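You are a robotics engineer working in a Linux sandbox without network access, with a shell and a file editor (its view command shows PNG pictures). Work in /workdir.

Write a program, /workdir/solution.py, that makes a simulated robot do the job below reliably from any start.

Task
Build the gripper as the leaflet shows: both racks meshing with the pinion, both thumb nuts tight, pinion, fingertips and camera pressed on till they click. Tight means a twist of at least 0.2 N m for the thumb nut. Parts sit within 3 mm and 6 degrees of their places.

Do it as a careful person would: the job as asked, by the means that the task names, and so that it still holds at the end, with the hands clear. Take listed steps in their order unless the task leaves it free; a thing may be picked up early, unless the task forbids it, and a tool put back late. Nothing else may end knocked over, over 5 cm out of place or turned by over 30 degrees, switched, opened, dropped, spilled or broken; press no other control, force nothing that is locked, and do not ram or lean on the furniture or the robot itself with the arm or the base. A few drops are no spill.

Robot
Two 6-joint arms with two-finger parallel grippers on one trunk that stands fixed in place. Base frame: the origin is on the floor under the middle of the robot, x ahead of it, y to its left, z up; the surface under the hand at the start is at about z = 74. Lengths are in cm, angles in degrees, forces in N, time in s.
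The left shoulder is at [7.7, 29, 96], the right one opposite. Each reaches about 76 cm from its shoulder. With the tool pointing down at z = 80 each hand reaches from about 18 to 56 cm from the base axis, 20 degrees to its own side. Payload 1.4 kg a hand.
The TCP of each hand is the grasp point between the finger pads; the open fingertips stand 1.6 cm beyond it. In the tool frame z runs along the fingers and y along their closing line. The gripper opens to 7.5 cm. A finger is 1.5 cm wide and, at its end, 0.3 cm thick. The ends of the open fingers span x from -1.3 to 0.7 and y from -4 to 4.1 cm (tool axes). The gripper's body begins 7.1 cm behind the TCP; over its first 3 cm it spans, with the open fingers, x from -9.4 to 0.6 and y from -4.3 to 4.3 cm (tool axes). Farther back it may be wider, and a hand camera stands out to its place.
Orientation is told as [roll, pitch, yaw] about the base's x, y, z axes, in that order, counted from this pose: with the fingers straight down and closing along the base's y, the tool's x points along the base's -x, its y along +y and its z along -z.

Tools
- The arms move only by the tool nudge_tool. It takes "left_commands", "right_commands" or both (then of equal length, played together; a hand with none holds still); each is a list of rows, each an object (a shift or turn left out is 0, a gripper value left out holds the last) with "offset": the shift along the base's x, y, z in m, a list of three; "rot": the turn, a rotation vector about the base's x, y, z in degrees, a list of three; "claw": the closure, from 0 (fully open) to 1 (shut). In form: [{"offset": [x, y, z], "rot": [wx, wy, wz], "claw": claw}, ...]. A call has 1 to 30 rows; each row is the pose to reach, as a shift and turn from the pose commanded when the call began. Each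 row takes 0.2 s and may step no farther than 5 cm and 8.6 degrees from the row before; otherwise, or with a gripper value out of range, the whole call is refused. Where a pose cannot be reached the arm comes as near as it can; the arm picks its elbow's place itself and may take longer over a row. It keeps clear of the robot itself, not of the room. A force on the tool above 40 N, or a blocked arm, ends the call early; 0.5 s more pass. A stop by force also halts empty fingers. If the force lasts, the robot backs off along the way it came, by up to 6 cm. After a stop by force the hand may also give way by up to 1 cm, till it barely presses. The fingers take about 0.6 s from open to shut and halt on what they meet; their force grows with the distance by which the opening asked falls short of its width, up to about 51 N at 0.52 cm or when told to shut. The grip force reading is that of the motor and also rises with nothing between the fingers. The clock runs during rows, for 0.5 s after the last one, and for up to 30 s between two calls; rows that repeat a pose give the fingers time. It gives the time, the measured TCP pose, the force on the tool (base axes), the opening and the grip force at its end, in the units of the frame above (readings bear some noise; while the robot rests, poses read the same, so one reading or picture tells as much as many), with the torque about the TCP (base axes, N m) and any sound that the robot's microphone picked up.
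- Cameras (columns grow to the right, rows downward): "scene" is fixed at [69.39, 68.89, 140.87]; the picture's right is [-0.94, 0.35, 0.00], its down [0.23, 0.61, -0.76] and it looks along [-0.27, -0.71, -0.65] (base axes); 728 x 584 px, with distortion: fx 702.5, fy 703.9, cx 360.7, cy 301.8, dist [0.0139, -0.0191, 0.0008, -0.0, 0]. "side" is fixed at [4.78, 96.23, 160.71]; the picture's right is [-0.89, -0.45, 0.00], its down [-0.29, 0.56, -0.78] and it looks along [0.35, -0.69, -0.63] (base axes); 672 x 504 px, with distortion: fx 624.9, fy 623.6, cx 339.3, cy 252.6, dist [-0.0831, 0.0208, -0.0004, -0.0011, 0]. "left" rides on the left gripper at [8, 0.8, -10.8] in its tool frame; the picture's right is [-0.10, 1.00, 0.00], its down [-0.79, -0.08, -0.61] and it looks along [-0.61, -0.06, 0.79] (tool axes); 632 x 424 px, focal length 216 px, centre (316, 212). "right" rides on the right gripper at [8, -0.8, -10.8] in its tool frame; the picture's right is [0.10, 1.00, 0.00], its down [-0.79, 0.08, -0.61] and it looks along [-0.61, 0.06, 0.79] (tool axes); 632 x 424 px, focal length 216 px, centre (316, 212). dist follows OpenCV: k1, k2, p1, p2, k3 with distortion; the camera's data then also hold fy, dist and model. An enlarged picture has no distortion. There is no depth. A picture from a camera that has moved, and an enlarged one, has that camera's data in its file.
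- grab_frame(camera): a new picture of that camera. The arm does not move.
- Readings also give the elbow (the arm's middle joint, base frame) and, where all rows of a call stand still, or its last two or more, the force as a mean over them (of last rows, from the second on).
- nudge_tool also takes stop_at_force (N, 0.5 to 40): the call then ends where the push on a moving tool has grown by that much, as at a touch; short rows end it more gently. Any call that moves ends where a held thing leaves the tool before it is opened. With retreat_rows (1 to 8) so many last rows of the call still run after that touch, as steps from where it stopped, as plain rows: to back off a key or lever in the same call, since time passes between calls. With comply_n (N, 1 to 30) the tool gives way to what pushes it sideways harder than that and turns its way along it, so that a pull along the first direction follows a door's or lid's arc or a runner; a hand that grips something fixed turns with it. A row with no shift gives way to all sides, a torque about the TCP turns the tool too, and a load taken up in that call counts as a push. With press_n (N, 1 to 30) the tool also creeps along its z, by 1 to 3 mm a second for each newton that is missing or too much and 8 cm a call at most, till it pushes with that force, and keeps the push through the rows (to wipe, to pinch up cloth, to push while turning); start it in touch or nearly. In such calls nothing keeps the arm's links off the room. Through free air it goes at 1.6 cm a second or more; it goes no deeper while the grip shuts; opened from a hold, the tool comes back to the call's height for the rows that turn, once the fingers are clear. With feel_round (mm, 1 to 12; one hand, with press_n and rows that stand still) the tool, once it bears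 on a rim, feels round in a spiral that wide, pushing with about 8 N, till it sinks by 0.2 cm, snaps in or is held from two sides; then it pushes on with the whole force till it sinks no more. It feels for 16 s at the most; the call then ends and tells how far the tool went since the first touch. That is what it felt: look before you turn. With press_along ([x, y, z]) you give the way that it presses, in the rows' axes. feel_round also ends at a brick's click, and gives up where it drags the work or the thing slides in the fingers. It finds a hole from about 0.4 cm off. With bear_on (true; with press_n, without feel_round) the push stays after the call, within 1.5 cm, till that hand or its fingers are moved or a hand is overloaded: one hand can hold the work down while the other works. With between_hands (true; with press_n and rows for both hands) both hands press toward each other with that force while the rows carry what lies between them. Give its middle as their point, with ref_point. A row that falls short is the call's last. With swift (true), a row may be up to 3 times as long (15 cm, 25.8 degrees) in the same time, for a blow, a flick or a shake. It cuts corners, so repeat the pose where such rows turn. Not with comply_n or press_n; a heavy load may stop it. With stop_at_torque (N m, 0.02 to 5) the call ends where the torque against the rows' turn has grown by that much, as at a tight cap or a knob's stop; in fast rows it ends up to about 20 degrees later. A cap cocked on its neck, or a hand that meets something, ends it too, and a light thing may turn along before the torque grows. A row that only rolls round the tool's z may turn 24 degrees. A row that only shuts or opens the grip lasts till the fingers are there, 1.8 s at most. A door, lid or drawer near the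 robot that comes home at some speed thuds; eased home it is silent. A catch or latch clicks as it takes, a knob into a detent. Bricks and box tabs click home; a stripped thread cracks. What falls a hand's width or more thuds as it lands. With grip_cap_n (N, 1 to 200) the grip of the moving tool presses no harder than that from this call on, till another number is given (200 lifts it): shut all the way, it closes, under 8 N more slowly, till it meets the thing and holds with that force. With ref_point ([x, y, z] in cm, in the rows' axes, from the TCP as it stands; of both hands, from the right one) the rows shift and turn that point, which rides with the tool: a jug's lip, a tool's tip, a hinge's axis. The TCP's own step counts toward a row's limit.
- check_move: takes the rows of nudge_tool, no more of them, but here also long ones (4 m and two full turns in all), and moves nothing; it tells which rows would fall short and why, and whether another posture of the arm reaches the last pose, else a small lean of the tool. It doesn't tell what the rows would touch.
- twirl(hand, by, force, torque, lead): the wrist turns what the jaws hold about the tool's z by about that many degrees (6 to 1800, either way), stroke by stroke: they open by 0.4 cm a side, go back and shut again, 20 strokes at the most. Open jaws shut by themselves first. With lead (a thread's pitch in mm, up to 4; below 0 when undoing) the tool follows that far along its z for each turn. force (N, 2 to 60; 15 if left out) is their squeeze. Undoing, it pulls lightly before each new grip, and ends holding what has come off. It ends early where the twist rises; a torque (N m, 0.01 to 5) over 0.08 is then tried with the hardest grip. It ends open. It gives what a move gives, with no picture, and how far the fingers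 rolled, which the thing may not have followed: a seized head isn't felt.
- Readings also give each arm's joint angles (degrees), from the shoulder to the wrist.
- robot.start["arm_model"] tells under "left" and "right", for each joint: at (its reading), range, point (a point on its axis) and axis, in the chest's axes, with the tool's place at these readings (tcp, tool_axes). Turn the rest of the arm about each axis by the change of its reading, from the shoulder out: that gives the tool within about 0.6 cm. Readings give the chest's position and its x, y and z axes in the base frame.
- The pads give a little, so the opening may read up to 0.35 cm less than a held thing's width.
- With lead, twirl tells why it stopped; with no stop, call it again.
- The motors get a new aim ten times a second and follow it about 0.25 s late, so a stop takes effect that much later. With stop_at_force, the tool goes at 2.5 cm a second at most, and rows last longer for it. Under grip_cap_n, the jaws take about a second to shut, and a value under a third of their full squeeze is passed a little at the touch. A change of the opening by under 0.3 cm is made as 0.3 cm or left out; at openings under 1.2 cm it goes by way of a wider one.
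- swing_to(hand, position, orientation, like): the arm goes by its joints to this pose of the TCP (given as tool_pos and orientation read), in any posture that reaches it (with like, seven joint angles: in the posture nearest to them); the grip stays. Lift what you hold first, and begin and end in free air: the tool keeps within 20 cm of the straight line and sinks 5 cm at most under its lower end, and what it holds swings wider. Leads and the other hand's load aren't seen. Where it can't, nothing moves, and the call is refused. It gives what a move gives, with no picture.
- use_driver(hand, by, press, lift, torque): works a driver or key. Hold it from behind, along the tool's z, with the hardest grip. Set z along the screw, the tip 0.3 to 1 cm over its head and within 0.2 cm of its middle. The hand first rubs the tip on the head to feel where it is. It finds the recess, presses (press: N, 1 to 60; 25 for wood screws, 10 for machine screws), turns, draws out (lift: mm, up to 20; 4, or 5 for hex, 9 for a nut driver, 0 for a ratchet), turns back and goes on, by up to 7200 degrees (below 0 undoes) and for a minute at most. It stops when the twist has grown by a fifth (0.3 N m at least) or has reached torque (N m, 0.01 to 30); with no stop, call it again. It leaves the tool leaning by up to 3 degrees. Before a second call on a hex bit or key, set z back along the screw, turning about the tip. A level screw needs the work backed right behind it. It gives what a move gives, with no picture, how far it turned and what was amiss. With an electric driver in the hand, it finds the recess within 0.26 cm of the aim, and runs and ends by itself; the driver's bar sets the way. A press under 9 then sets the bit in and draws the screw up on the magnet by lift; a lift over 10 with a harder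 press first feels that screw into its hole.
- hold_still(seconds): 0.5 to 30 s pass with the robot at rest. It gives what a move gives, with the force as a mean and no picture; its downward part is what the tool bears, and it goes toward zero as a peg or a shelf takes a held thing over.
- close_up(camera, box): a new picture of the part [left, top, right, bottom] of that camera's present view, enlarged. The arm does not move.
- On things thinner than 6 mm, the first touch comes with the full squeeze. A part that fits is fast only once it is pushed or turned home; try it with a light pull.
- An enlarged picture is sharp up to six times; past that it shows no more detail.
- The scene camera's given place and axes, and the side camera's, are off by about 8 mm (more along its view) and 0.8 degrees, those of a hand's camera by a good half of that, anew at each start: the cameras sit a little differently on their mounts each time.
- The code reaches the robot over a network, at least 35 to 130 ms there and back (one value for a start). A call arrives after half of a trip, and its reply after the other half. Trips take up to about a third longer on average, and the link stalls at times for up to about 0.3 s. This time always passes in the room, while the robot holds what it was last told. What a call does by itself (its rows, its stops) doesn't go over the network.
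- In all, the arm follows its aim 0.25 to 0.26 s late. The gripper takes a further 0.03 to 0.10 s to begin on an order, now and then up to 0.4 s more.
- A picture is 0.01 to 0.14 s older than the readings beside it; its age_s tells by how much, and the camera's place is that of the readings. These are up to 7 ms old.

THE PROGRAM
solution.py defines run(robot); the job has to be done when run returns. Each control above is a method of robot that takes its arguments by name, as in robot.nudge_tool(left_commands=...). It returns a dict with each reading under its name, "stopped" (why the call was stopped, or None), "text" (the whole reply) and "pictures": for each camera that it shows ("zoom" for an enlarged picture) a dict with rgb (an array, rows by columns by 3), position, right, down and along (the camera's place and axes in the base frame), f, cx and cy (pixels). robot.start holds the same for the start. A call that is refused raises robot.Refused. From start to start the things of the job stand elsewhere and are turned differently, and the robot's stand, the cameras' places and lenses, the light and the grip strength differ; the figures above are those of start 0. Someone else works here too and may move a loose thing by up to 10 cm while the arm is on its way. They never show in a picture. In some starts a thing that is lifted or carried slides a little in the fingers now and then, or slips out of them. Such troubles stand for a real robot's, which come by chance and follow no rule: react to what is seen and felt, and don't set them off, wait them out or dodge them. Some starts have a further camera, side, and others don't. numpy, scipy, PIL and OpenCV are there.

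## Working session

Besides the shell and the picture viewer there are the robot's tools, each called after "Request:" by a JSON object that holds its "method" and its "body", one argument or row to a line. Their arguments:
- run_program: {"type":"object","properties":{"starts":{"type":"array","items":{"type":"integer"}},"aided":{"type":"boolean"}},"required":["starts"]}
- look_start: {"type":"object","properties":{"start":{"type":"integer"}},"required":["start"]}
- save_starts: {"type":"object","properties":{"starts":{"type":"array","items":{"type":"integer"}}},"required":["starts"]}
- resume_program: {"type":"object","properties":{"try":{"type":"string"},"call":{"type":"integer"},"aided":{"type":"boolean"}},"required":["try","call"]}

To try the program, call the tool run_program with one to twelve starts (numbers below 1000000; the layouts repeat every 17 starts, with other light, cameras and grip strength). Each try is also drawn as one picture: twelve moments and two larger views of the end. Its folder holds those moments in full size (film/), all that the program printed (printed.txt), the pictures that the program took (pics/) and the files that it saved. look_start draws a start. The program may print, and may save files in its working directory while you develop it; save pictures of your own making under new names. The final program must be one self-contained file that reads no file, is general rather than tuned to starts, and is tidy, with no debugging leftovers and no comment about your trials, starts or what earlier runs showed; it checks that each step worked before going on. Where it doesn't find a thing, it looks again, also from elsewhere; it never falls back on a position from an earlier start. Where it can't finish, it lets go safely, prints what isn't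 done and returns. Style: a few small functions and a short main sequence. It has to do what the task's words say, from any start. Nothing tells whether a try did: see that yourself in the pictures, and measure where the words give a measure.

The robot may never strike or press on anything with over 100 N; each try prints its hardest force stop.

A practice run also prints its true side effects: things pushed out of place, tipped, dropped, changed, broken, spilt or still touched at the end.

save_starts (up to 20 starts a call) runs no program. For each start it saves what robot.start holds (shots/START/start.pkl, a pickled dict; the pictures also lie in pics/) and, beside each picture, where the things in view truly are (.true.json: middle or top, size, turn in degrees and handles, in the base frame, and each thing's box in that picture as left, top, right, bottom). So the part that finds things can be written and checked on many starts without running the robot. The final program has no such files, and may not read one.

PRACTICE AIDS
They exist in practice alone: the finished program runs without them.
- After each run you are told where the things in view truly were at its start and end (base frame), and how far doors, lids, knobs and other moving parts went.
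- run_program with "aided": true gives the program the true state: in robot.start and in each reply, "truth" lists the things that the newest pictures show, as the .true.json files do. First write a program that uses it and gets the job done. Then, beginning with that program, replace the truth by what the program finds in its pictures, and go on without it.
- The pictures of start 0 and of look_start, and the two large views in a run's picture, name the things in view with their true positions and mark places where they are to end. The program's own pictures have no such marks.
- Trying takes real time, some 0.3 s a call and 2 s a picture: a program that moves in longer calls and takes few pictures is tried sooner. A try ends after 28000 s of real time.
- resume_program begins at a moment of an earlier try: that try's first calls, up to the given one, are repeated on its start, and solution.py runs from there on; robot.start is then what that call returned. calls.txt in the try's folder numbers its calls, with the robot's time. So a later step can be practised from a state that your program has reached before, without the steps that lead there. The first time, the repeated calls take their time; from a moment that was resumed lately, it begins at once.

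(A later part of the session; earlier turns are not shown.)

```bash
cd /workdir && cat src/f_plan.py
```

```text
# ---------------------------------------------------------------- choosing hands and grasps

# Where a part can be pinched, the best first: the closing axis, the width and the point.
GRIPS = dict(body=[(Y, 5.8, (2, 0, 2.6)), (Y, 5.8, (-2, 0, 2.6))],
             servo=[(Y, 2.0, (1, 0, 3.45)), (X, 5.4, (1, 0, 2.9))],
             pinion=[(Y, 2.7, (0, 0, 0.72))],
             bearing=[(Y, 2.2, (0, 0, 0.62))],
             rack=[(Y, 0.81, (1.79, 0, 3.7)), (X, 1.14, (1.79, 0, 3.7))],
             spacer=[(Y, 1.4, (0, 0, 1.5))],
             cover=[(Y, 5.8, (0, 0, 0.3))],
             nut=[(Y, 2.5, (0, 0, 0.85))],
             finger=[(X, 1.29, (0, 1.87, 2.8)), (Y, 1.77, (0, 1.87, 2.8))],
             tip=[(Y, 2.28, (0, 0, 1.4)), (X, 1.49, (0, 0, 1.4)), (Z, 2.5, (0, 0, 1.25))],
             camera=[(X, 2.2, (0, 0, 1.7)), (Y, 1.6, (0, 0, 1.7)), (Z, 3.2, (0, 0, 1.6))])
# In how many turns about its upright axis a part looks the same.
TURNS = dict(pinion=16, bearing=24, spacer=24, nut=24, cover=2, tip=2, camera=2)
# A thumb nut's strokes: their angle and the hand's possible headings in degrees, and the hand's height over the nut.
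STROKE, HEADINGS, NUT_GRIP = 180, range(0, 360, 15), 1.95


@cache
def twins(name):
    count = TURNS.get(name, 1)
    return np.array([spin(360 * k / count) for k in range(count)])


@cache
def grasps(name, off_middle):
    """The tool's poses in the part's frame, all round each closing axis; the width held at each, and its cost."""
    poses, widths, costs = [], [], []
    shifts = [(0, 0), *ring(0.5, 4)] if off_middle else [(0, 0)]
    for (axis, width, point), flip, angle, (dx, dz) in product(GRIPS[name], (1, -1), range(0, 360, 10), shifts):
        along = spin(angle, axis)[:3, :3] @ (X if axis[2] else -Z)
        slant = abs((angle + 45) % 90 - 45) * DEG
        beyond = (0.5 - 0.6 * np.sin(slant)) / np.cos(slant)
        T = pose(point, np.c_[np.cross(flip * axis, along), flip * axis, along]) @ pose([dx, 0, dz + beyond - 1.55])
        if SHAPES[name].distance(apply(T, np.array([[-0.2, 0, 1.1]]))) < 0.1 or dx == dz == 0:
            poses.append(T)
            widths.append(width)
            costs.append(4 * np.hypot(dx, dz) + (width != widths[0]) * (0.2 if name in ("rack", "finger") else 1.5))
    return np.array(poses), np.array(widths), np.array(costs)


def laid(name, R, xy):
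    """The part resting on the table with this orientation and with its middle over xy."""
    T, shape = pose(turn=R[:3, :3]), SHAPES[name]
    return pose([*(xy - apply(T, shape.middle)[:2]), TABLE - apply(T, shape.vertices)[:, 2].min()]) @ T


def free_spots(table, thing, count=11):
    """Places in easy reach, spread over the table, with as much room round them as can be had."""
    grid = np.array(list(product(np.arange(26, 52, 1.5), np.arange(-42, 46, 1.5), [TABLE + 0.3])))
    gaps = CELL * cv2.distanceTransform(table.mat, cv2.DIST_L2, 3)[table.cell(grid)]
    for other in table.things(thing):
        gaps = np.minimum(gaps, other.shape.distance(apply(inv(other.T), grid)))
    spots = []
    for near in [(34, 0), (34, 28), (34, -28), (44, 14), (44, -14), (32, 14), (32, -14), (45, 30), (45, -30), (44, 0), (34, 42)][:count]:
        merit = gaps.clip(max=10) - 0.4 * np.linalg.norm(grid[:, :2] - near, axis=1)
        if gaps.max() > min(thing.shape.radius + 1.5, 6):
            spots.append(grid[np.where(gaps > min(thing.shape.radius + 1.5, 6), merit, -99).argmax(), :2])
            gaps[np.linalg.norm(grid[:, :2] - spots[-1], axis=1) < 5] = 0
    return spots


def strain(arm, tools, lift, slant=0.15):
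    """How awkward these tool poses are for the arm, if it also has to rise from them; inf if out of reach."""
    cost = np.full(tools.shape[:-2], np.inf)
    lean = np.arccos(-tools[..., 2, 2].clip(-1, 1)) / DEG
    usable = (np.abs(tools[..., 2, 1]) < slant) & (lean < 62)
    low, high = arm.angles(tools[usable]), arm.angles(raised(tools[usable], lift))
    room = np.minimum(arm.room(low), arm.room(high))
    stretch = np.nan_to_num(50 - np.minimum(low[:, 2], high[:, 2]) / DEG).clip(0)
    near = (room > 3) & (tools[usable][:, 0, 3] < 38)
    points = hand_points(4)[0][::4] @ tools[usable][near][:, :3, :3].swapaxes(1, 2) + tools[usable][near][:, None, :3, 3]
    room[near] = np.minimum(room[near], 3 * off_board(points).min(1) - 4)
    cost[usable] = np.where(room > 3, (lean[usable] / 30) ** 2 + ((16 - room).clip(0) / 10) ** 2 + (stretch / 20) ** 2, np.inf)
    return cost


def stroke_strain(arms, nuts):
    """How awkward a stroke on a nut at these poses is, for each arm and each heading that it may start at."""
    tools = np.array([nuts @ tool_pose(NUT_GRIP * Z, yaw) for yaw in HEADINGS])
    cost = np.array([strain(arm, tools, 4) for arm in arms])
    return np.max([np.roll(cost, k, 1) for k in range(STROKE // HEADINGS.step + 1)], 0)


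def fits(table, arm, thing, T, grasp, width, spare):
    """Whether the hand, opened wider than the part by `spare`, can come down round the part at pose T."""
    points, room = hand_points(min(width + spare, OPEN))
    if thing.shape.distance(apply(grasp, np.vstack([points, hand_points(width + 0.2)[0]]))).min() < 0:
        return False
    return all(table.clearance(apply(raised(T @ grasp, up), points), room, table.things(thing)) > 0
               and leeway(arm, arm.angles(raised(T @ grasp, 1.6 * up)), points) > 0 for up in (0, 1.5, 3))


def plan(table, thing, seat, off_middle=False):
    """The first move on the part's best way to its seat, which may lead by places on the table.

    Gives the arm, the part's pose (of those that look alike), the grasp, its width, where the part
    goes, and whether that is the seat.
    """
    name, (holds, widths, extra), arms = thing.name, grasps(thing.name, off_middle), table.arms
    between = [side for side in sides(name)[1:] if thing.T[2, 2] - 0.1 < side[2, 2] < 0.45]
    postures = [spin(yaw) for yaw in range(0, 360 // TURNS.get(name, 1), 30)]
    postures += [spin(yaw) @ side for side in between for yaw in range(0, 360, 30)]
    spots = free_spots(table, thing, 5 if off_middle or len(between) > 2 else 11)
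    places = [thing.T, *(laid(name, R, xy) for xy in spots for R in postures), seat]
    poses = np.array(places)[:, None] @ twins(name)
    tools = poses[:, :, None] @ holds
    costs = [strain(arm, tools, 5) for arm in arms]
    for arm, T in table.shunned:
        costs[arms.index(arm)] += 6 * np.exp(-(((tools - T) ** 2).sum(-2) @ [3, 3, 3, 0.1]))
    cost = np.concatenate(costs, -1) + np.tile(extra, 2)
    hull = hand_points(3)[0][ConvexHull(hand_points(3)[0]).vertices]
    lowest = np.array([(rows[..., :3] @ hull.T).min(-1) + rows[..., 3] for rows in tools[..., 2, :]])
    cost[np.tile(lowest < TABLE + 0.05, 2)] = np.inf
    cost[-1] *= 5
    checked = set()
    while True:
        best, rest = cost.min(1), np.r_[np.full(len(places) - 1, np.inf), 0]
        for _ in range(4):
            onward = (best + rest[:, None])[1:]
            total = best + onward.min(0) + 4
            rest[:-1] = total.min(1)[:-1]
        if rest[0] == np.inf and not off_middle:
            return plan(table, thing, seat, True)
        if rest[0] == np.inf:
            raise Trouble(f"there is no way to bring the {name} to its seat")
        stops, here = [], 0
        while here != len(places) - 1:
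            g = total[here].argmin()
            there = onward[:, g].argmin() + 1
            stops += [(k, cost[k, :, g].argmin(), g) for k in (here, there)]
            here = there
        for k, twin, g in set(stops) - checked:
            spare = 0.7 if k == len(places) - 1 else 1.6
            if not fits(table, arms[g // len(holds)], thing, poses[k, twin], holds[g % len(holds)], widths[g % len(holds)], spare):
                cost[k, twin, g] = np.inf
        checked.update(stops)
        if all(cost[stop] < np.inf for stop in stops):
            (_, twin, g), (there, last_twin, _) = stops[:2]
            plan.info = rest[0], len(stops) // 2, len(checked)  # dev
            return (arms[g // len(holds)], poses[0, twin], holds[g % len(holds)], widths[g % len(holds)],
                    poses[there, last_twin], len(stops) == 2)


def spare_place(table, arm):
    """The easiest free place for the held part, on the side that is about lowest now."""
    held, T = arm.held, arm.tool() @ arm.held.T
    side = max((side @ twin for side in sides(held.name) for twin in twins(held.name)), key=lambda side: side[2, :3] @ T[2, :3])
    places = np.array([laid(held.name, spin(yaw) @ side, xy) for xy in free_spots(table, held) for yaw in range(0, 360, 20)])
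    cost = strain(arm, places @ inv(held.T), 5, 1.0) + np.linalg.norm(places[:, :3, 3] - T[:3, 3], axis=1) / 20
    order = np.argsort(cost)
    return next((T for T in places[order[:40]] if fits(table, arm, held, T, inv(held.T), held.width, 1.6)), places[order[0]])


def awkwardness(arms, bodies):
    """How hard the work on a body at each of these poses would be, with the fingers straight down."""
    def each(tools):
        return np.array([strain(arm, bodies @ np.array(tools)[:, None], 5) for arm in arms])
    cost = each([tool_pose((0, -3.94, 4.5), -90)]).min((0, 1))
    for stud in (STUD, BACK @ STUD):
        cost += stroke_strain(arms, bodies @ raised(stud, 3)).min((0, 1))
    for z in (5, 13):
        cost += 2 * each([tool_pose((0, 0, z), yaw) for yaw in (0, 180)]).min((0, 1))
    return cost


def can_take(table, thing):
    holds, widths, _ = grasps(thing.name, True)
    poses = thing.T @ twins(thing.name)[:12]
    cost = np.array([strain(arm, poses[:, None] @ holds, 5) for arm in table.arms])
    return any(fits(table, table.arms[a], thing, poses[twin], holds[g], widths[g], 1.9)
               for a, twin, g in np.argwhere(cost < np.inf)[np.argsort(cost[cost < np.inf])[:120]])


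def leaves_room(table, T):
    """Whether each part can still be taken when the gripper grows at pose T."""
    trial = Table(table.arms)
    trial.body = T
    for name, _, _ in STEPS:
        near = [thing for thing in table.loose if thing.name == name and np.linalg.norm(thing.middle - T[:3, 3]) < 26]
        if any(not can_take(trial, thing) and can_take(Table(table.arms), thing) for thing in near):
            return False
        trial.built.append((name, inv(T) @ trial.seat()))
    return True


def work_places(table, body):
    """Poses for the body that make the work easy, the best first; its present one counts as somewhat better."""
    poses = np.array([body.T] + [pose([x, y, TABLE]) @ spin(yaw)
                                 for x, y, yaw in product(np.arange(33, 47, 2.5), np.arange(-35, 41, 2.5), range(0, 360, 20))])
    cost = np.max([awkwardness(table.arms, pose(dx * X) @ poses) for dx in (-1.5, 1.5)], 0)
    cost[1:] += 1.5 + np.linalg.norm(poses[1:, :2, 3] - [37, 0], axis=1) / 40
    outline = np.array(list(product(np.linspace(-6.6, 6.6, 9), np.linspace(-4.8, 2.9, 6), [0.6])))
    cramped = np.full((1, 3), np.inf)
    for k in np.argsort(cost)[:np.isfinite(cost).sum()]:
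        points = apply(poses[k], outline)
        free = k == 0 or table.mat[table.cell(points)].all() and all(
            thing.shape.distance(apply(inv(thing.T), points)).min() > 2.5 for thing in table.things(body))
        if free and cdist(cramped, [poses[k, :3, 3]]).min() > 2.5:
            if leaves_room(table, poses[k]):
                yield poses[k]
            else:
                cramped = np.vstack([cramped, poses[k, :3, 3]])


# ---------------------------------------------------------------- the leaflet's steps

# Each part, the earlier one that it goes on (0 is the body), and its seat in that one's frame.
PITCH_RADIUS = 1.2
RACK, STUD, BACK = pose([0.41, -1.875, 2.7]), pose([5.2, 0, 3.2]), spin(180)
STEPS = [("servo", 0, pose([0, 0, 0.5])), ("pinion", 1, pose([0, 0, 3.9])), ("bearing", 2, pose([0, 0, 1.0])),
         ("rack", 0, RACK), ("rack", 0, BACK @ RACK), ("spacer", 0, STUD), ("spacer", 0, BACK @ STUD),
         ("cover", 0, pose([0, 0, 5.5])), ("nut", 0, raised(STUD, 3.58)), ("nut", 0, BACK @ raised(STUD, 3.58)),
         ("finger", 4, pose([1.79, 0, 3.45])), ("finger", 5, pose([1.79, 0, 3.45])),
         ("tip", 11, pose([0, 1.875, 4.0])), ("tip", 12, pose([0, 1.875, 4.0])), ("camera", 0, pose([0, -3.94, 1.72]))]
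```

```bash
cd /workdir && cat src/g_job.py; cat dev/tail.txt; cat build.py; cat dev/hook.py; cat dev/full.py
```

```text
# ---------------------------------------------------------------- taking and leaving parts

def pick(table, arm, thing, grasp, width):
    """Looks at the part twice on the way down, and takes it."""
    shapes, blockers = alone(thing.name), table.blockers(thing.middle, thing)
    turn = 1e-3 if TURNS.get(thing.name) == 24 and thing.T[2, 2] > 0.9 else 0.1
    top = thing.top - apply(thing.T @ grasp, 1.55 * Z)[2]
    arm.opening = min(width + 1.8, OPEN)
    table.travel(arm, raised(thing.T @ grasp, top + 3.0))
    table.loose.remove(thing)
    table.lost = thing.middle
    for height, slide in ((top + 0.6, 1.5), (0, 0.5)):
        T, score = measure(arm, shapes, thing.T, [0.4, 0.4, 0.15, 0.006, 0.006, turn], slide, blockers)
        log("pick", score, error(thing.T, T))
        if score < 0.35:
            raise Trouble(f"the {thing.name} is not where it was")
        thing.T = T
        arm.line(raised(T @ grasp, height), 1.0)
    arm.settle(thing.T @ grasp)
    log("settled", error(arm.tool(), thing.T @ grasp))
    arm.open_to(0)
    T = inv(arm.tool()) @ thing.T
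    arm.held = Thing(thing.name, pose([0, -(T @ grasp)[1, 3], 0]) @ T, width=width)
    if holding(arm):
        arm.rise(3.5)
    check_hold(arm)


def let_go(table, arm):
    """Opens the hand as far as there is room, and rises clear of the part; gives the part as it was left."""
    held, thing = arm.held, Thing(arm.held.name, arm.tool() @ arm.held.T)
    spare = next((spare for spare in (1.8, 1.2) if fits(table, arm, thing, thing.T, inv(held.T), held.width, spare)), 0.7)
    arm.open_to(held.width + spare)
    arm.held, table.lost = None, thing.middle
    arm.rise(thing.top - apply(arm.tool(), 1.55 * Z)[2] + 2.5)
    return thing


def put_down(table, arm, goal):
    """Sets the held part on the table; gives it as it stands there."""
    table.travel(arm, raised(goal @ inv(arm.held.T), 2.5))
    with suppress(Trouble):
        check_hold(arm)
    if not holding(arm):
        raise Trouble(f"the {arm.held.name} is not in the hand")
    arm.line(raised(goal @ inv(arm.held.T), -0.4), 0.5)
    log("put", error(goal, arm.tool() @ arm.held.T))
    thing = let_go(table, arm)
    return Thing(thing.name, pose((thing.middle - apply(goal, thing.shape.middle)) * [1, 1, 0]) @ goal)


def fetch(table, name, goal):
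    """Takes a part of this kind, by way of the table if need be, so that it can go to the goal; gives the arm."""
    parts = [thing for thing in table.loose if thing.name == name]
    if not parts:
        raise Trouble(f"the {name} is not to be found")
    thing = min(parts, key=lambda thing: np.linalg.norm(thing.middle - goal[:3, 3]))
    for _ in range(6):
        arm, thing.T, grasp, width, place, last = plan(table, thing, goal)
        log("==", name, arm.side, plan.info[1], "w", width, "at", thing.middle.round(), "lean", *(round(np.sign((T @ grasp)[2, 0]) * -np.arccos(-(T @ grasp)[2, 2].clip(-1, 1)) / DEG) for T in (thing.T, place)))
        table.make_way(arm)
        table.trying = arm, thing.T @ grasp
        pick(table, arm, thing, grasp, width)
        table.trying = arm, place @ grasp
        if last:
            arm.held.T = arm.held.T @ inv(place) @ goal
            return arm
        thing = put_down(table, arm, place)
        table.loose.append(thing)
    raise Trouble(f"the {name} cannot be held as its seat needs")


# ---------------------------------------------------------------- building parts in

# How far above its seat a part meets what guides it.
ENTRY = dict(servo=2.65, pinion=0.48, bearing=0.8, rack=0.82, spacer=4.3, cover=2.0, nut=0.72, finger=1.35, tip=2.0, camera=1.1)
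CLICKS = ("pinion", "tip", "camera")
# A thumb nut's height in the body when it is down, and the twist (N m) at which the hand takes it as tight.
NUT_DOWN, TIGHT = 6.15, 0.27


def line_up(table, arm, shift):
    """Brings the held part by sight to where the shoulder alone will lower it to its shifted seat; gives the way left."""
    held = arm.held
    lever = 0 if TURNS.get(held.name) == 24 else held.shape.radius
    for look in range(7):
        mouth = shift @ table.seat()
        _, beside, tilt = arm.miss(held.T, mouth, lever)
        gap = (arm.tool() @ held.T)[2, 3] - mouth[2, 3]
        log("line_up", look, "beside", beside, "tilt", tilt / DEG, "gap", gap)
        if gap > 1.3 or beside > 0.45 or tilt > 3 * DEG:
            if gap < 1:
                arm.rise(1.5 - gap)
            arc = arm.jacobian(arm.solve(mouth @ inv(held.T)))[:3, 1]
            arm.line(pose(arc / arc[2] * 0.65) @ mouth @ inv(held.T), 1.0)
        elif gap < 0.15:
            arm.dip(gap - 0.55)
        elif beside > 0.035 + 0.007 * look:
            arm.trim(held.T, mouth, lever)
        else:
            return gap
        sight(table, arm)
    return (arm.tool() @ held.T)[2, 3] - (shift @ table.seat())[2, 3]


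def sink(table, arm, height):
    """Takes the part down from this height for as long as it gives way or is in line; gives where it ends, 0 if home."""
    held = arm.held
    clicks = held.name in CLICKS
    forces = [19, 25, 30] if clicks else [5, 8]
    while "snap" not in arm.sounds or not clicks:
        off = sight(table, arm)
        log("sink", off)
        if off[2] < 0.17 and not clicks:
            break
        if 0.4 < off[2] < height - 0.25:
            arm.line(raised(table.seat(), -0.15) @ inv(held.T), 0.6)
        elif forces and np.hypot(*off[:2]) < (0.2 if off[2] < ENTRY[held.name] - 0.25 else 0.1):
            arm.press((arm.tool() @ held.T)[:3, 3], forces.pop(0))
        else:
            return max(off[2], 0.01)
        height = off[2]
    return 0


def insert(table, arm):
    """Brings the held part into its seat; where it is held up, it tries again a little to each side."""
    held, arm.sounds = arm.held, ""
    height = entry = ENTRY[held.name]
    for x, y in [(0, 0), (0, 0), (1, 0), (-1, 0), (0, 1), (0, -1), (0, 0)]:
        aside = table.body[:3, :2] @ (x, y)
        if height > entry - 0.7:
            arm.dip(line_up(table, arm, pose(0.06 * aside + entry * Z)) + 0.55)
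            height = entry
        else:
            arm.rise(0.6)
            arm.line(pose(0.2 * aside - 0.15 * Z) @ table.seat() @ inv(held.T), 0.6)
        height = sink(table, arm, height)
        if height == 0:
            return
    raise Trouble(f"the {held.name} does not go home")


def leave(table, arm):
    """Lets go of the part in its seat, and makes sure that it sits there."""
    name, seat, k = arm.held.name, inv(table.body) @ table.seat(), len(table.built)
    let_go(table, arm)
    table.built.append((name, seat))
    pictures = [find_body(table, arm), *side_picture(table, arm)]
    pictures[0] = arm.look(apply(table.body @ seat, SHAPES[name].vertices))
    at, score = refit(table, pictures, k, [0.2, 0.2, 0.2, 0.03, 0.03, 0.1])
    own = refit(table, pictures[:1], k, [0.2, 0.2, 0.2, 0.03, 0.03, 0.1])  # dev
    if name not in CLICKS and (score < 0.3 or np.linalg.norm(change(seat, at)[:3]) > 0.25):
        table.built.pop()
        table.loose += [Thing(name, table.body @ at)] * (score > 0.35)
        raise Trouble(f"the {name} does not sit in its place")
    if name in PLAY:
        table.built[k] = name, refit(table, pictures, k)[0]


def stroke(arm, start, degrees, torque):
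    """Turns the nut from the hand's start pose, pressing the body on the table; gives the angle if the torque stops it."""
    axis, stop = arm.tool()[:3, 3], None
    arm.open_to(0)
    path = [q + arm.load(q, axis, 14) for q in arm.round_about(arm.tool(), axis, -degrees, degrees / 27)]
    arm.play([(arm.q + path[0]) / 2, path[0]])
    try:
        arm.play(path, stop_at_torque=torque)
    except Trouble:
        if "torque" not in (arm.reply["stopped"] or ""):
            raise
        stop = True
    turn = (angle_about(Z, arm.tool()[:3, 0], start[:3, 0]) / DEG + 90) % 360 - 90
    log("stroke", degrees, turn, stop, arm.reply[arm.side + "_torque"], arm.reply[arm.side + "_wrist_force"], true("nut"))
    back = arm.round_about(start, start[:3, 3], -turn, 20)[::-1]
    arm.opening = 3.5
    arm.play(back[:1] * 2)
    arm.follow(back[1:], 2.8, swift=True)
    return stop and turn


def screw_down(table):
    """Turns the last thumb nut down, and on till a slow stroke meets the full twist at once."""
    k = len(table.built) - 1
    cost = stroke_strain(table.arms, table.body @ table.built[k][1])
    if cost.min() == np.inf:
        raise Trouble("the nut is out of reach")
    a, heading = np.unravel_index(cost.argmin(), cost.shape)
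    arm, hold, slow, idle = table.arms[a], tool_pose(NUT_GRIP * Z, HEADINGS[heading]), False, 0
    table.make_way(arm)
    arm.opening = 3.7
    table.travel(arm, raised(table.body @ table.built[k][1] @ hold, 2.5))
    for count in range(30):
        nut = refit(table, [find_body(table, arm, 1.0)], k)[0]
        nut = pose([*table.built[k][1][:2, 3], max(nut[2, 3], NUT_DOWN)], table.built[k][1][:3, :3])
        table.built[k], start, down = ("nut", nut), level(table.body @ nut) @ hold, nut[2, 3] < NUT_DOWN + 0.12
        log("nut", count, nut[2, 3], slow, idle)
        if count == 0:
            arm.line(start, 1.0)
        arm.settle(start, (0.15, 0.15, 0.12))
        turn = stroke(arm, start, 40, TIGHT - 0.05 * (idle > 7)) if slow else stroke(arm, start, STROKE, 0.16)
        if slow and down and turn is not None and turn < 15:
            return arm.rise(3.5)
        idle += down
        slow = turn is not None or idle > 6
    raise Trouble("the nut does not get tight")


# ---------------------------------------------------------------- the job

def place_body(table):
    """Stands the body where the hands can work on it from above."""
    body = next((thing for thing in table.loose if thing.name == "body"), None)
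    if body is None:
        raise Trouble("the body is not to be found")
    for goal in islice(work_places(table, body), 6):
        if np.all(goal == body.T):
            break
        try:
            plan(table, body, goal)
        except Trouble:
            continue
        table.loose.append(body := put_down(table, fetch(table, "body", goal), goal))
        break
    table.loose.remove(body)
    table.body = body.T


def build_in(table):
    """Brings the leaflet's next part to its seat."""
    name = STEPS[len(table.built) - 1][0]
    arm = fetch(table, name, table.seat())
    table.travel(arm, raised(table.seat() @ inv(arm.held.T), ENTRY[name] + 2.5))
    checkpoint("hover", arm.side)
    check_hold(arm)
    find_body(table, arm, 1.5)
    post_helper(table, arm, ENTRY[name] + 0.4)
    sight(table, arm)
    insert(table, arm)
    leave(table, arm)
    log("TRUE", true(name))


def free_hands(table):
    """Sets down what a hand still holds, and lifts the hands off the work."""
    for arm in table.arms:
        arm.rest()
        if holding(arm):
            arm.rise(5)
            table.make_way(arm)
            put_down(table, arm, spare_place(table, arm))
        elif arm is not table.helper and arm.tool()[2, 3] < TABLE + 16:
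            if arm.opening == 0:
                arm.open_to(max(arm.gap, arm.held.width if arm.held else 0) + 0.8)
            arm.rise(4)
        if arm.held:
            table.lost, arm.held = arm.tool()[:3, 3], None
    table.make_way()


def persist(table, step):
    """Tries a step again after trouble, with free hands and after looking for what has got lost."""
    for attempt in range(7):
        try:
            if attempt:
                free_hands(table)
                search(table, attempt > 2)
            return step(table)
        except Trouble as trouble:
            log("TROUBLE", trouble, true(None))
            table.shunned += [table.trying] * (table.trying is not None)
            table.trying, cause = None, trouble
    raise cause


def run(robot):
    table, done = Table([Arm(robot, side) for side in ("left", "right")]), 0
    try:
        survey(table)
        persist(table, place_body)
        for name, _, _ in STEPS:
            checkpoint("begin")
            persist(table, build_in)
            if name == "nut":
                checkpoint("screw")
                persist(table, screw_down)
            done += 1
    except Trouble as trouble:
        print(f"Not done, since {trouble}:", ", ".join(name for name, _, _ in STEPS[done:]))
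    with suppress(Trouble):
        free_hands(table)


def true(name):
    return ""


def true_hold(arm, T):
    return ""


def checkpoint(*a, **k):
    pass


def log(*items):
    print(*(f"[{' '.join(f'{v:.1f}' for v in i * np.repeat([10, 1 / DEG], 3))}]" if np.shape(i) == (6,) else
            round(i, 2) if isinstance(i, float) else i for i in items), file=open('log.txt', 'a'))
import glob,sys,re
s='\n\n'.join(open(f).read().rstrip('\n')+'\n' for f in sorted(glob.glob('/workdir/src/*.py')))
dev=open('/workdir/dev/tail.txt').read()
open('/workdir/dev/main.py','w').write(s+dev)
if sys.argv[1:]==['final']:
    out=[l for l in s.split('\n') if not re.match(r'\s*(log|checkpoint)\(',l) and not l.endswith('# dev')]
    open('/workdir/solution.py','w').write('\n'.join(out))
"""development wrapper: records pictures, prints, and draws overlays"""
import sys,pickle,time,cv2,numpy as np,os
import main as M
np.set_printoptions(precision=2,suppress=True,linewidth=200)
NAMES={'gripper body':'body','servo':'servo','ball bearing':'bearing','cover plate':'cover','gear rack':'rack','black spacer':'spacer','gripper finger':'finger','brass pinion':'pinion','thumb nut':'nut','rubber fingertip':'tip','wrist camera':'camera'}
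def draw(pic,items,gamma=.7,k=1,crop=False,text=''):
    im=cv2.resize((255*(pic.rgb[...,::-1]/255.)**gamma).astype(np.uint8),None,fx=k,fy=k,interpolation=cv2.INTER_CUBIC);U=[np.zeros((0,2))]
    for i,(shape,T) in enumerate(items):
        P,uv,N=pic.edges(shape,T,[(s,t,.02) for j,(s,t) in enumerate(items) if j!=i]);U.append(uv)
        if not len(P): continue
        d,w=pic.steps(uv,N,2)
        for p,ok in zip((uv+.5)*k-.5,(np.abs(d)<1.3)&(w>0)): cv2.circle(im,tuple(np.round(p*16).astype(int)),10,(0,255,255) if ok else (255,0,255),-1,cv2.LINE_AA,4)
    U=np.vstack(U)*k
    if crop and len(U): a=np.maximum(U.min(0)-25,0).astype(int);b=(U.max(0)+25).astype(int);im=im[a[1]:b[1],a[0]:b[0]].copy()
    cv2.putText(im,text,(3,14),0,.45,(255,255,255),1,cv2.LINE_AA);return im
def pack(pic): return dict(rgb=pic.rgb,f=pic.f,cx=pic.centre[0]+.5,cy=pic.centre[1]+.5,right=pic.camera[:3,0],down=pic.camera[:3,1],along=pic.camera[:3,2],position=pic.camera[:3,3])
import json,glob
def true_pose(t):
    n=NAMES[t['name']];yaw=t['yaw']+dict(rack=180,finger=180,tip=255).get(n,0)
    R=M.spin(yaw)
    if t['tilt']>45 or (n in('tip','camera') and t['foot_top_z'][1]-t['foot_top_z'][0]<2): R=R@(M.spin(90,M.Y) if n=='tip' else M.spin(90,M.X))
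    return n,M.raised(M.laid(n,R,np.array(t['centre'][:2])),t['foot_top_z'][0]-74)
def true_things(s):
    th={}
    for f in glob.glob(f'/workdir/shots/{s%17}/pics/*.true.json'):
        for t in json.load(open(f))['things']: th[(t['name'],tuple(t['centre']))]=t
    return list(th.values())
def true_table(things,arms=None):
    tb=M.Table(arms)
    for t in things:
        n,T=true_pose(t)
        if n=='body': tb.body=T;continue
        tb.loose.append(M.Thing(n,T))
        if n in M.STANDS: tb.stands.append(M.Thing('stand',T,M.STANDS[n][1]))
    return tb
class Fake:
    def __init__(s,n): s.start=pickle.load(open(f'/workdir/shots/{n}/start.pkl','rb'))
def show(T):
    l=np.degrees(np.arccos(np.clip(abs(T[2,2]),0,1)));return '(%.2f %.2f %.2f y%.1f t%.1f)'%(*T[:3,3],np.degrees(np.arctan2(T[1,0],T[0,0])),l)
def err(e): return '[%.1f %.1f %.1f mm|%.1f %.1f %.1f]'%(*(e[:3]*10),*np.degrees(e[3:]))
import copy
class Proxy:
    "counts calls, keeps the last truth"
    def __init__(s,robot,n=0): s._r=robot;s.start=robot.start;s.n=n;s.truth=robot.start.get('truth',[]);s.last=robot.start;s.pics=0
    def __getattr__(s,k):
        if k.startswith('_'): raise AttributeError(k)
        f=getattr(s._r,k)
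        if isinstance(f,type): return f
        def g(**a):
            s.n+=1;r=f(**a);s.last=r;s.pics+=k in('close_up','grab_frame')
            if r.get('truth'): s.truth=r['truth']
            with open('replies.txt','a') as o: o.write(f"#{s.n} {k} {({x:y for x,y in a.items() if 'commands' not in x})} rows={len(a.get('left_commands',a.get('right_commands',[])))}\n{r['text']}\n")
            if r.get('stopped') or r.get('heard'): M.log('#%d'%s.n,'stopped:',r.get('stopped'),'heard:',r.get('heard'))
            return r
        return g
def save(fn,robot,state):
    for a in state['arms']: a.robot=None
    pickle.dump((robot.n,state),open(fn,'wb'))
    for a in state['arms']: a.robot=robot
    print('saved',fn,'call',robot.n)
def load(fn,robot):
    n,state=pickle.load(open(fn,'rb'));robot=Proxy(robot,n)
    for a in state['arms']: a.robot=robot
    return robot,state
def start_no(): return int(os.getcwd().split('start')[-1].split('_')[0])
FITS=[]
_fit=M.fit
def fit(pictures,shapes,T,*a,**k):
    r=_fit(pictures,shapes,T,*a,**k)
    for p in pictures:
        same=[i for i,f in enumerate(FITS) if f[0] is p and f[1][0][0] is shapes[0][0]]
        if not same: FITS.append((p,shapes,r[0],r[1],p.camera));del FITS[:-12]
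        elif r[1]>FITS[same[0]][3]: FITS[same[0]]=(p,shapes,r[0],r[1],p.camera)
    return r
KEEP=[False];M.fit=fit
def sheet(fn='fits.png',n=4,w=380,sel=slice(None)):
    from plot import grid
    ims=[]
    for i,(p,sh,T,sc,cam) in list(enumerate(FITS))[sel]:
        T=p.camera@M.inv(cam)@T
        im=draw(p,[(s,T@at) for s,at in sh],crop=True)[::-1,::-1];k=min(w/im.shape[1],w*.75/im.shape[0]);im=cv2.resize(im,None,fx=k,fy=k,interpolation=cv2.INTER_AREA)
        cv2.putText(im,f'{i} {sc:.2f}',(3,14),0,.45,(255,255,255),1,cv2.LINE_AA);ims.append(im)
    if ims: grid(ims,n,fn)
def rel(robot,name,near=None):
    "true centre of a part in the body frame"
    b=[t for t in robot.truth if t['name']=='gripper body']
    if not b: return None
    B=true_pose(b[0])[1];o=[]
    for t in robot.truth:
        if NAMES.get(t['name'])==name:
            c=M.apply(M.inv(B),np.array(t['centre']))
            if np.linalg.norm(c[:2])<9: o.append('(%.2f %.2f foot %.1f top %.1f yaw %.0f tilt %.0f)'%(c[0],c[1],t['foot_top_z'][0]-74,t['foot_top_z'][1]-74,(t['yaw']-b[0]['yaw']+180)%360-180,t['tilt']))
    return ' '.join(o)+' body %s %s'%(b[0]['centre'],b[0]['yaw'])
def extra(r):
    import re
    return ' | '.join(l for l in r['text'].splitlines() if not re.match(r'(left_|right_|chest|left joints|right joints)',l))
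class Session:
    "a development run with checkpoints"
    def __init__(s,robot,fn=None):
        s.t0=time.time();s.table=None;s.robot=Proxy(robot)
        if fn:
            s.robot.n,s.table,s.side=pickle.load(open('/workdir/runs/'+fn,'rb'))
            for a in s.table.arms: a.robot=s.robot;a.read(robot.start)
            s.table.helper=getattr(s.table,'helper',None)
        M.checkpoint=s.checkpoint;M.true=s.true;init=M.Table.__init__
        def grab(t,arms):
            init(t,arms);s.table=s.table or t
        M.Table.__init__=grab
        look=M.Arm.look
        def keep(arm,*a,**k):
            p=look(arm,*a,**k);M.log('#%d'%s.robot.n) if 0 else None;return p
        M.Arm.look=keep
    def true(s,name):
        if name is None:
            s.sheet();return 'call %d t %s'%(s.robot.n,s.robot.last.get('t'))
        return rel(s.robot,name)
    def sheet(s): sheet('fits%d.jpg'%s.robot.n,n=4,w=300,sel=slice(-12,None))
    def checkpoint(s,tag,side=None):
        arms=s.table.arms;keep=[(a.reply,a.lens.smooth,a.lens.rgb) for a in arms]
        for a in arms: a.robot=a.reply=a.lens.smooth=a.lens.rgb=None
        pickle.dump((s.robot.n,s.table,side),open(f'{len(s.table.built)}{tag}_{s.robot.n}.pkl','wb'))
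        for a,k in zip(arms,keep): a.robot=s.robot;a.reply,a.lens.smooth,a.lens.rgb=k
        if tag=='begin': M.log('STEP',len(s.table.built),'call',s.robot.n,'t',s.robot.last.get('t'),'real %.0f cpu %.0f'%(time.time()-s.t0,time.process_time()))
    def arm(s): return s.table.arms[s.side=='right']
    def steps(s,end=16):
        try:
            while len(s.table.built)<end:
                s.checkpoint('begin');M.persist(s.table,M.build_in)
                if s.table.built[-1][0]=='nut': s.checkpoint('screw');M.persist(s.table,M.screw_down)
        except M.Trouble as e: print('TROUBLE',e)
        s.checkpoint('begin')
import sys; sys.path.insert(0,'/workdir/dev')
import hook,main
def run(robot):
    s=hook.Session(robot);main.run(s.robot);print('built',len(s.table.built)-1,'cpu %.0f'%hook.time.process_time())
```

```bash
cd /workdir && cp -r src src_037 && cat dev/t_plan.py dev/t_near2.py dev/st2.py dev/t_help.py dev/t_noway.py; grep -h "STEP 15" runs/037_*/log.txt; for d in runs/037_*; do echo $d $(grep -o "grip_force: [0-9.]*" $d/replies.txt | awk '{print $2}' | sort -n | awk '$1>30{a[n++]=$1} END{print a[int(n/2)]}'); done
```

```text
from hook import *
from main import *
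for s in map(int,sys.argv[1:]):
    arms=[Arm(Fake(s),h) for h in('left','right')];tb=true_table(true_things(s),arms);t0=time.time()
    if os.path.exists(f'/workdir/data/s{s}.pkl'):
        S=pickle.load(open(f'/workdir/data/s{s}.pkl','rb'));P=[]
        for w in S['wide']:
            p=Picture(w['pic']);p.camera=inv(S['D'])@p.camera;p.blockers=[(jaws_shape(7.5),inv(S['D'])@w['tool'],.04)];P.append(p)
        tb.chart(P)
    body=Thing('body',tb.body);tb.body=None;tb.loose.append(body);o=['%.1f %s'%(awkwardness(arms,body.T[None])[0],show(body.T))]
    for k,T in zip(range(6),work_places(tb,body)):
        if np.all(T==body.T): o.append('stay');break
        try: plan(tb,body,T);o.append('-> %d %.1f %s n%d'%(k,awkwardness(arms,T[None])[0],show(T),plan.info[1]));body.T=T;break
        except Trouble: pass
    else: o.append('STUCK')
    tb.loose.remove(body);tb.body=body.T;print(s,*o,'%.0fs'%(time.time()-t0));o=[]
    for name,_,_ in STEPS:
        th=min((t for t in tb.loose if t.name==name),key=lambda t:np.linalg.norm(t.middle-tb.body[:3,3]))
        try:
            arm,T,g,w,goal,last=plan(tb,th,tb.seat());o.append('%s %d:%.0f'%(name[:3],plan.info[1],plan.info[0]-4*plan.info[1]))
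        except Trouble: o.append('%s FAIL(%.0f,%.0f)'%(name,*th.middle[:2]))
        tb.loose.remove(th);tb.built.append((name,inv(tb.body)@tb.seat()))
    print('   ',', '.join(o),'%.0fs'%(time.time()-t0))
from hook import *
from main import *
B=np.load('/workdir/data/biases.npy')
for s,nm in ((2,'tip'),(10,'tip')):
    arms=[Arm(Fake(s),h) for h in('left','right')];tb=true_table(true_things(s),arms);tb.body=None
    th=min((t for t in tb.loose if t.name==nm),key=lambda t:t.middle[0]);tb.loose=[th];tb.stands=[];print(s,nm,show(th.T))
    for b in [np.zeros((2,6)),*B[::2]]:
        arms[0].bias,arms[1].bias=b;o=[]
        for om in (False,True):
            holds,widths,ex=grasps(nm,om);poses=th.T@twins(nm)[:12]
            for arm in arms:
                c=strain(arm,poses[:,None]@holds,5)
                ok=[(t,g) for t,g in np.argwhere(c<np.inf) if fits(tb,arm,th,poses[t],holds[g],widths[g],1.6)]
                if ok:
                    t,g=max(ok,key=lambda tg:min(leeway(arm,arm.angles(raised(poses[tg[0]]@holds[tg[1]],up)),hand_points(widths[tg[1]]+1.6)[0]) for up in (0,2.4,4.8)))
                    T=poses[t]@holds[g];o.append('%s %s n%d w%.1f z%s x%s lee %.1f'%(om,arm.side,len(ok),widths[g],T[:3,2].round(1),T[:3,0].round(1),min(leeway(arm,arm.angles(raised(T,up)),hand_points(widths[g]+1.6)[0]) for up in (0,2.4,4.8))))
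            if o: break
        print('  ',o[:2])
import sys,glob,re,collections
for f in sorted(sum((glob.glob(f'/workdir/runs/{a}_*/log.txt') for a in sys.argv[1:]),[])):
    L=open(f).read().split('\n');out=[];name='';n=0;mv=0
    for i,l in enumerate(L):
        if l.startswith('=='): name=l.split()[1];n=0;mv+=1
        if l.startswith('line_up 0'): n+=1
        if l.startswith('TRUE'): out.append(f'{name[:3]}{n}'+(f'/{mv}' if mv>1 else ''));mv=0;n=0
        if l.startswith('STEP 1 '): mv=0
        if l.startswith('TROUBLE'):
            t=re.sub(r'the |arm was |stopped in row \d+ \(\w+ hand\): |\(readings.*measured one|; commanded.*one| t [\dN].*','',re.sub('the ','',l[8:]))
            out.append(f'\n    !{name}{n}: {t[:90]}\n   ');n=0
    print(f.split('/')[-2],' '.join(out).replace('\n    \n','\n'))
import sys;sys.path.insert(0,'/workdir/dev')
import hook,main as M,pickle,numpy as np,glob,time
M.log=lambda *a: print('  ',*[round(float(x),2) if isinstance(x,float) else x for x in a],end='')
M.Table.travel=lambda s,a,T: print(' tool',hook.show(T),end='')
for f in sorted(glob.glob(f'runs/{sys.argv[1]}/*hover*'),key=lambda f:int(f.split('_')[-1][:-4])):
    n,tb,side=pickle.load(open(f,'rb'));tb.helper=None;arm=tb.arms[side=='right'];t=time.time()
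    print(f.split('/')[-1],arm.held.name,side,tb.body[:2,3].round(),end='');M.post_helper(tb,arm,M.ENTRY[arm.held.name]+.4);print(' %.1fs'%(time.time()-t))
from hook import *
from main import *
for fn in sys.argv[1:]:
    n,tb,side=pickle.load(open('/workdir/runs/'+fn,'rb'))
    name=STEPS[len(tb.built)-1][0];print(fn,'body',show(tb.body),'seat',show(tb.seat()))
    for th in tb.loose:
        if th.name!=name: continue
        print(' part',show(th.T),th.middle.round(1))
        for om in (False,True):
            holds,widths,_=grasps(name,om)
            for label,T in (('start',th.T),('seat',tb.seat())):
                poses=T@twins(name)
                for arm in tb.arms:
                    c=strain(arm,poses[:,None]@holds,5)
                    ok=[(t,g) for t,g in np.argwhere(c<np.inf) if fits(tb,arm,th,poses[t],holds[g],widths[g],1.6 if label=='start' else .7)]
                    print('   ',om,label,arm.side,'reach',(c<np.inf).sum(),'fits',len(ok),sorted({(float(widths[g]),int(round(np.sign((poses[t]@holds[g])[2,0])*-np.degrees(np.arccos(-(poses[t]@holds[g])[2,2].clip(-1,1)))))) for t,g in ok})[:14])
        try: r=plan(tb,th,tb.seat());print('  plan',plan.info)
        except Trouble as e: print('  ',e)
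STEP 15 call 1781 t None real 2665 cpu 267
STEP 15 call 1761 t None real 2839 cpu 223
STEP 15 call 1714 t None real 2532 cpu 214
STEP 15 call 1892 t None real 2803 cpu 254
STEP 15 call 1570 t None real 2313 cpu 202
runs/037_start25 59.0
runs/037_start26 52.0
runs/037_start27 51.0
runs/037_start28 60.0
runs/037_start29 51.0
runs/037_start30 56.0
runs/037_start31 51.0
runs/037_start32 50.0
```

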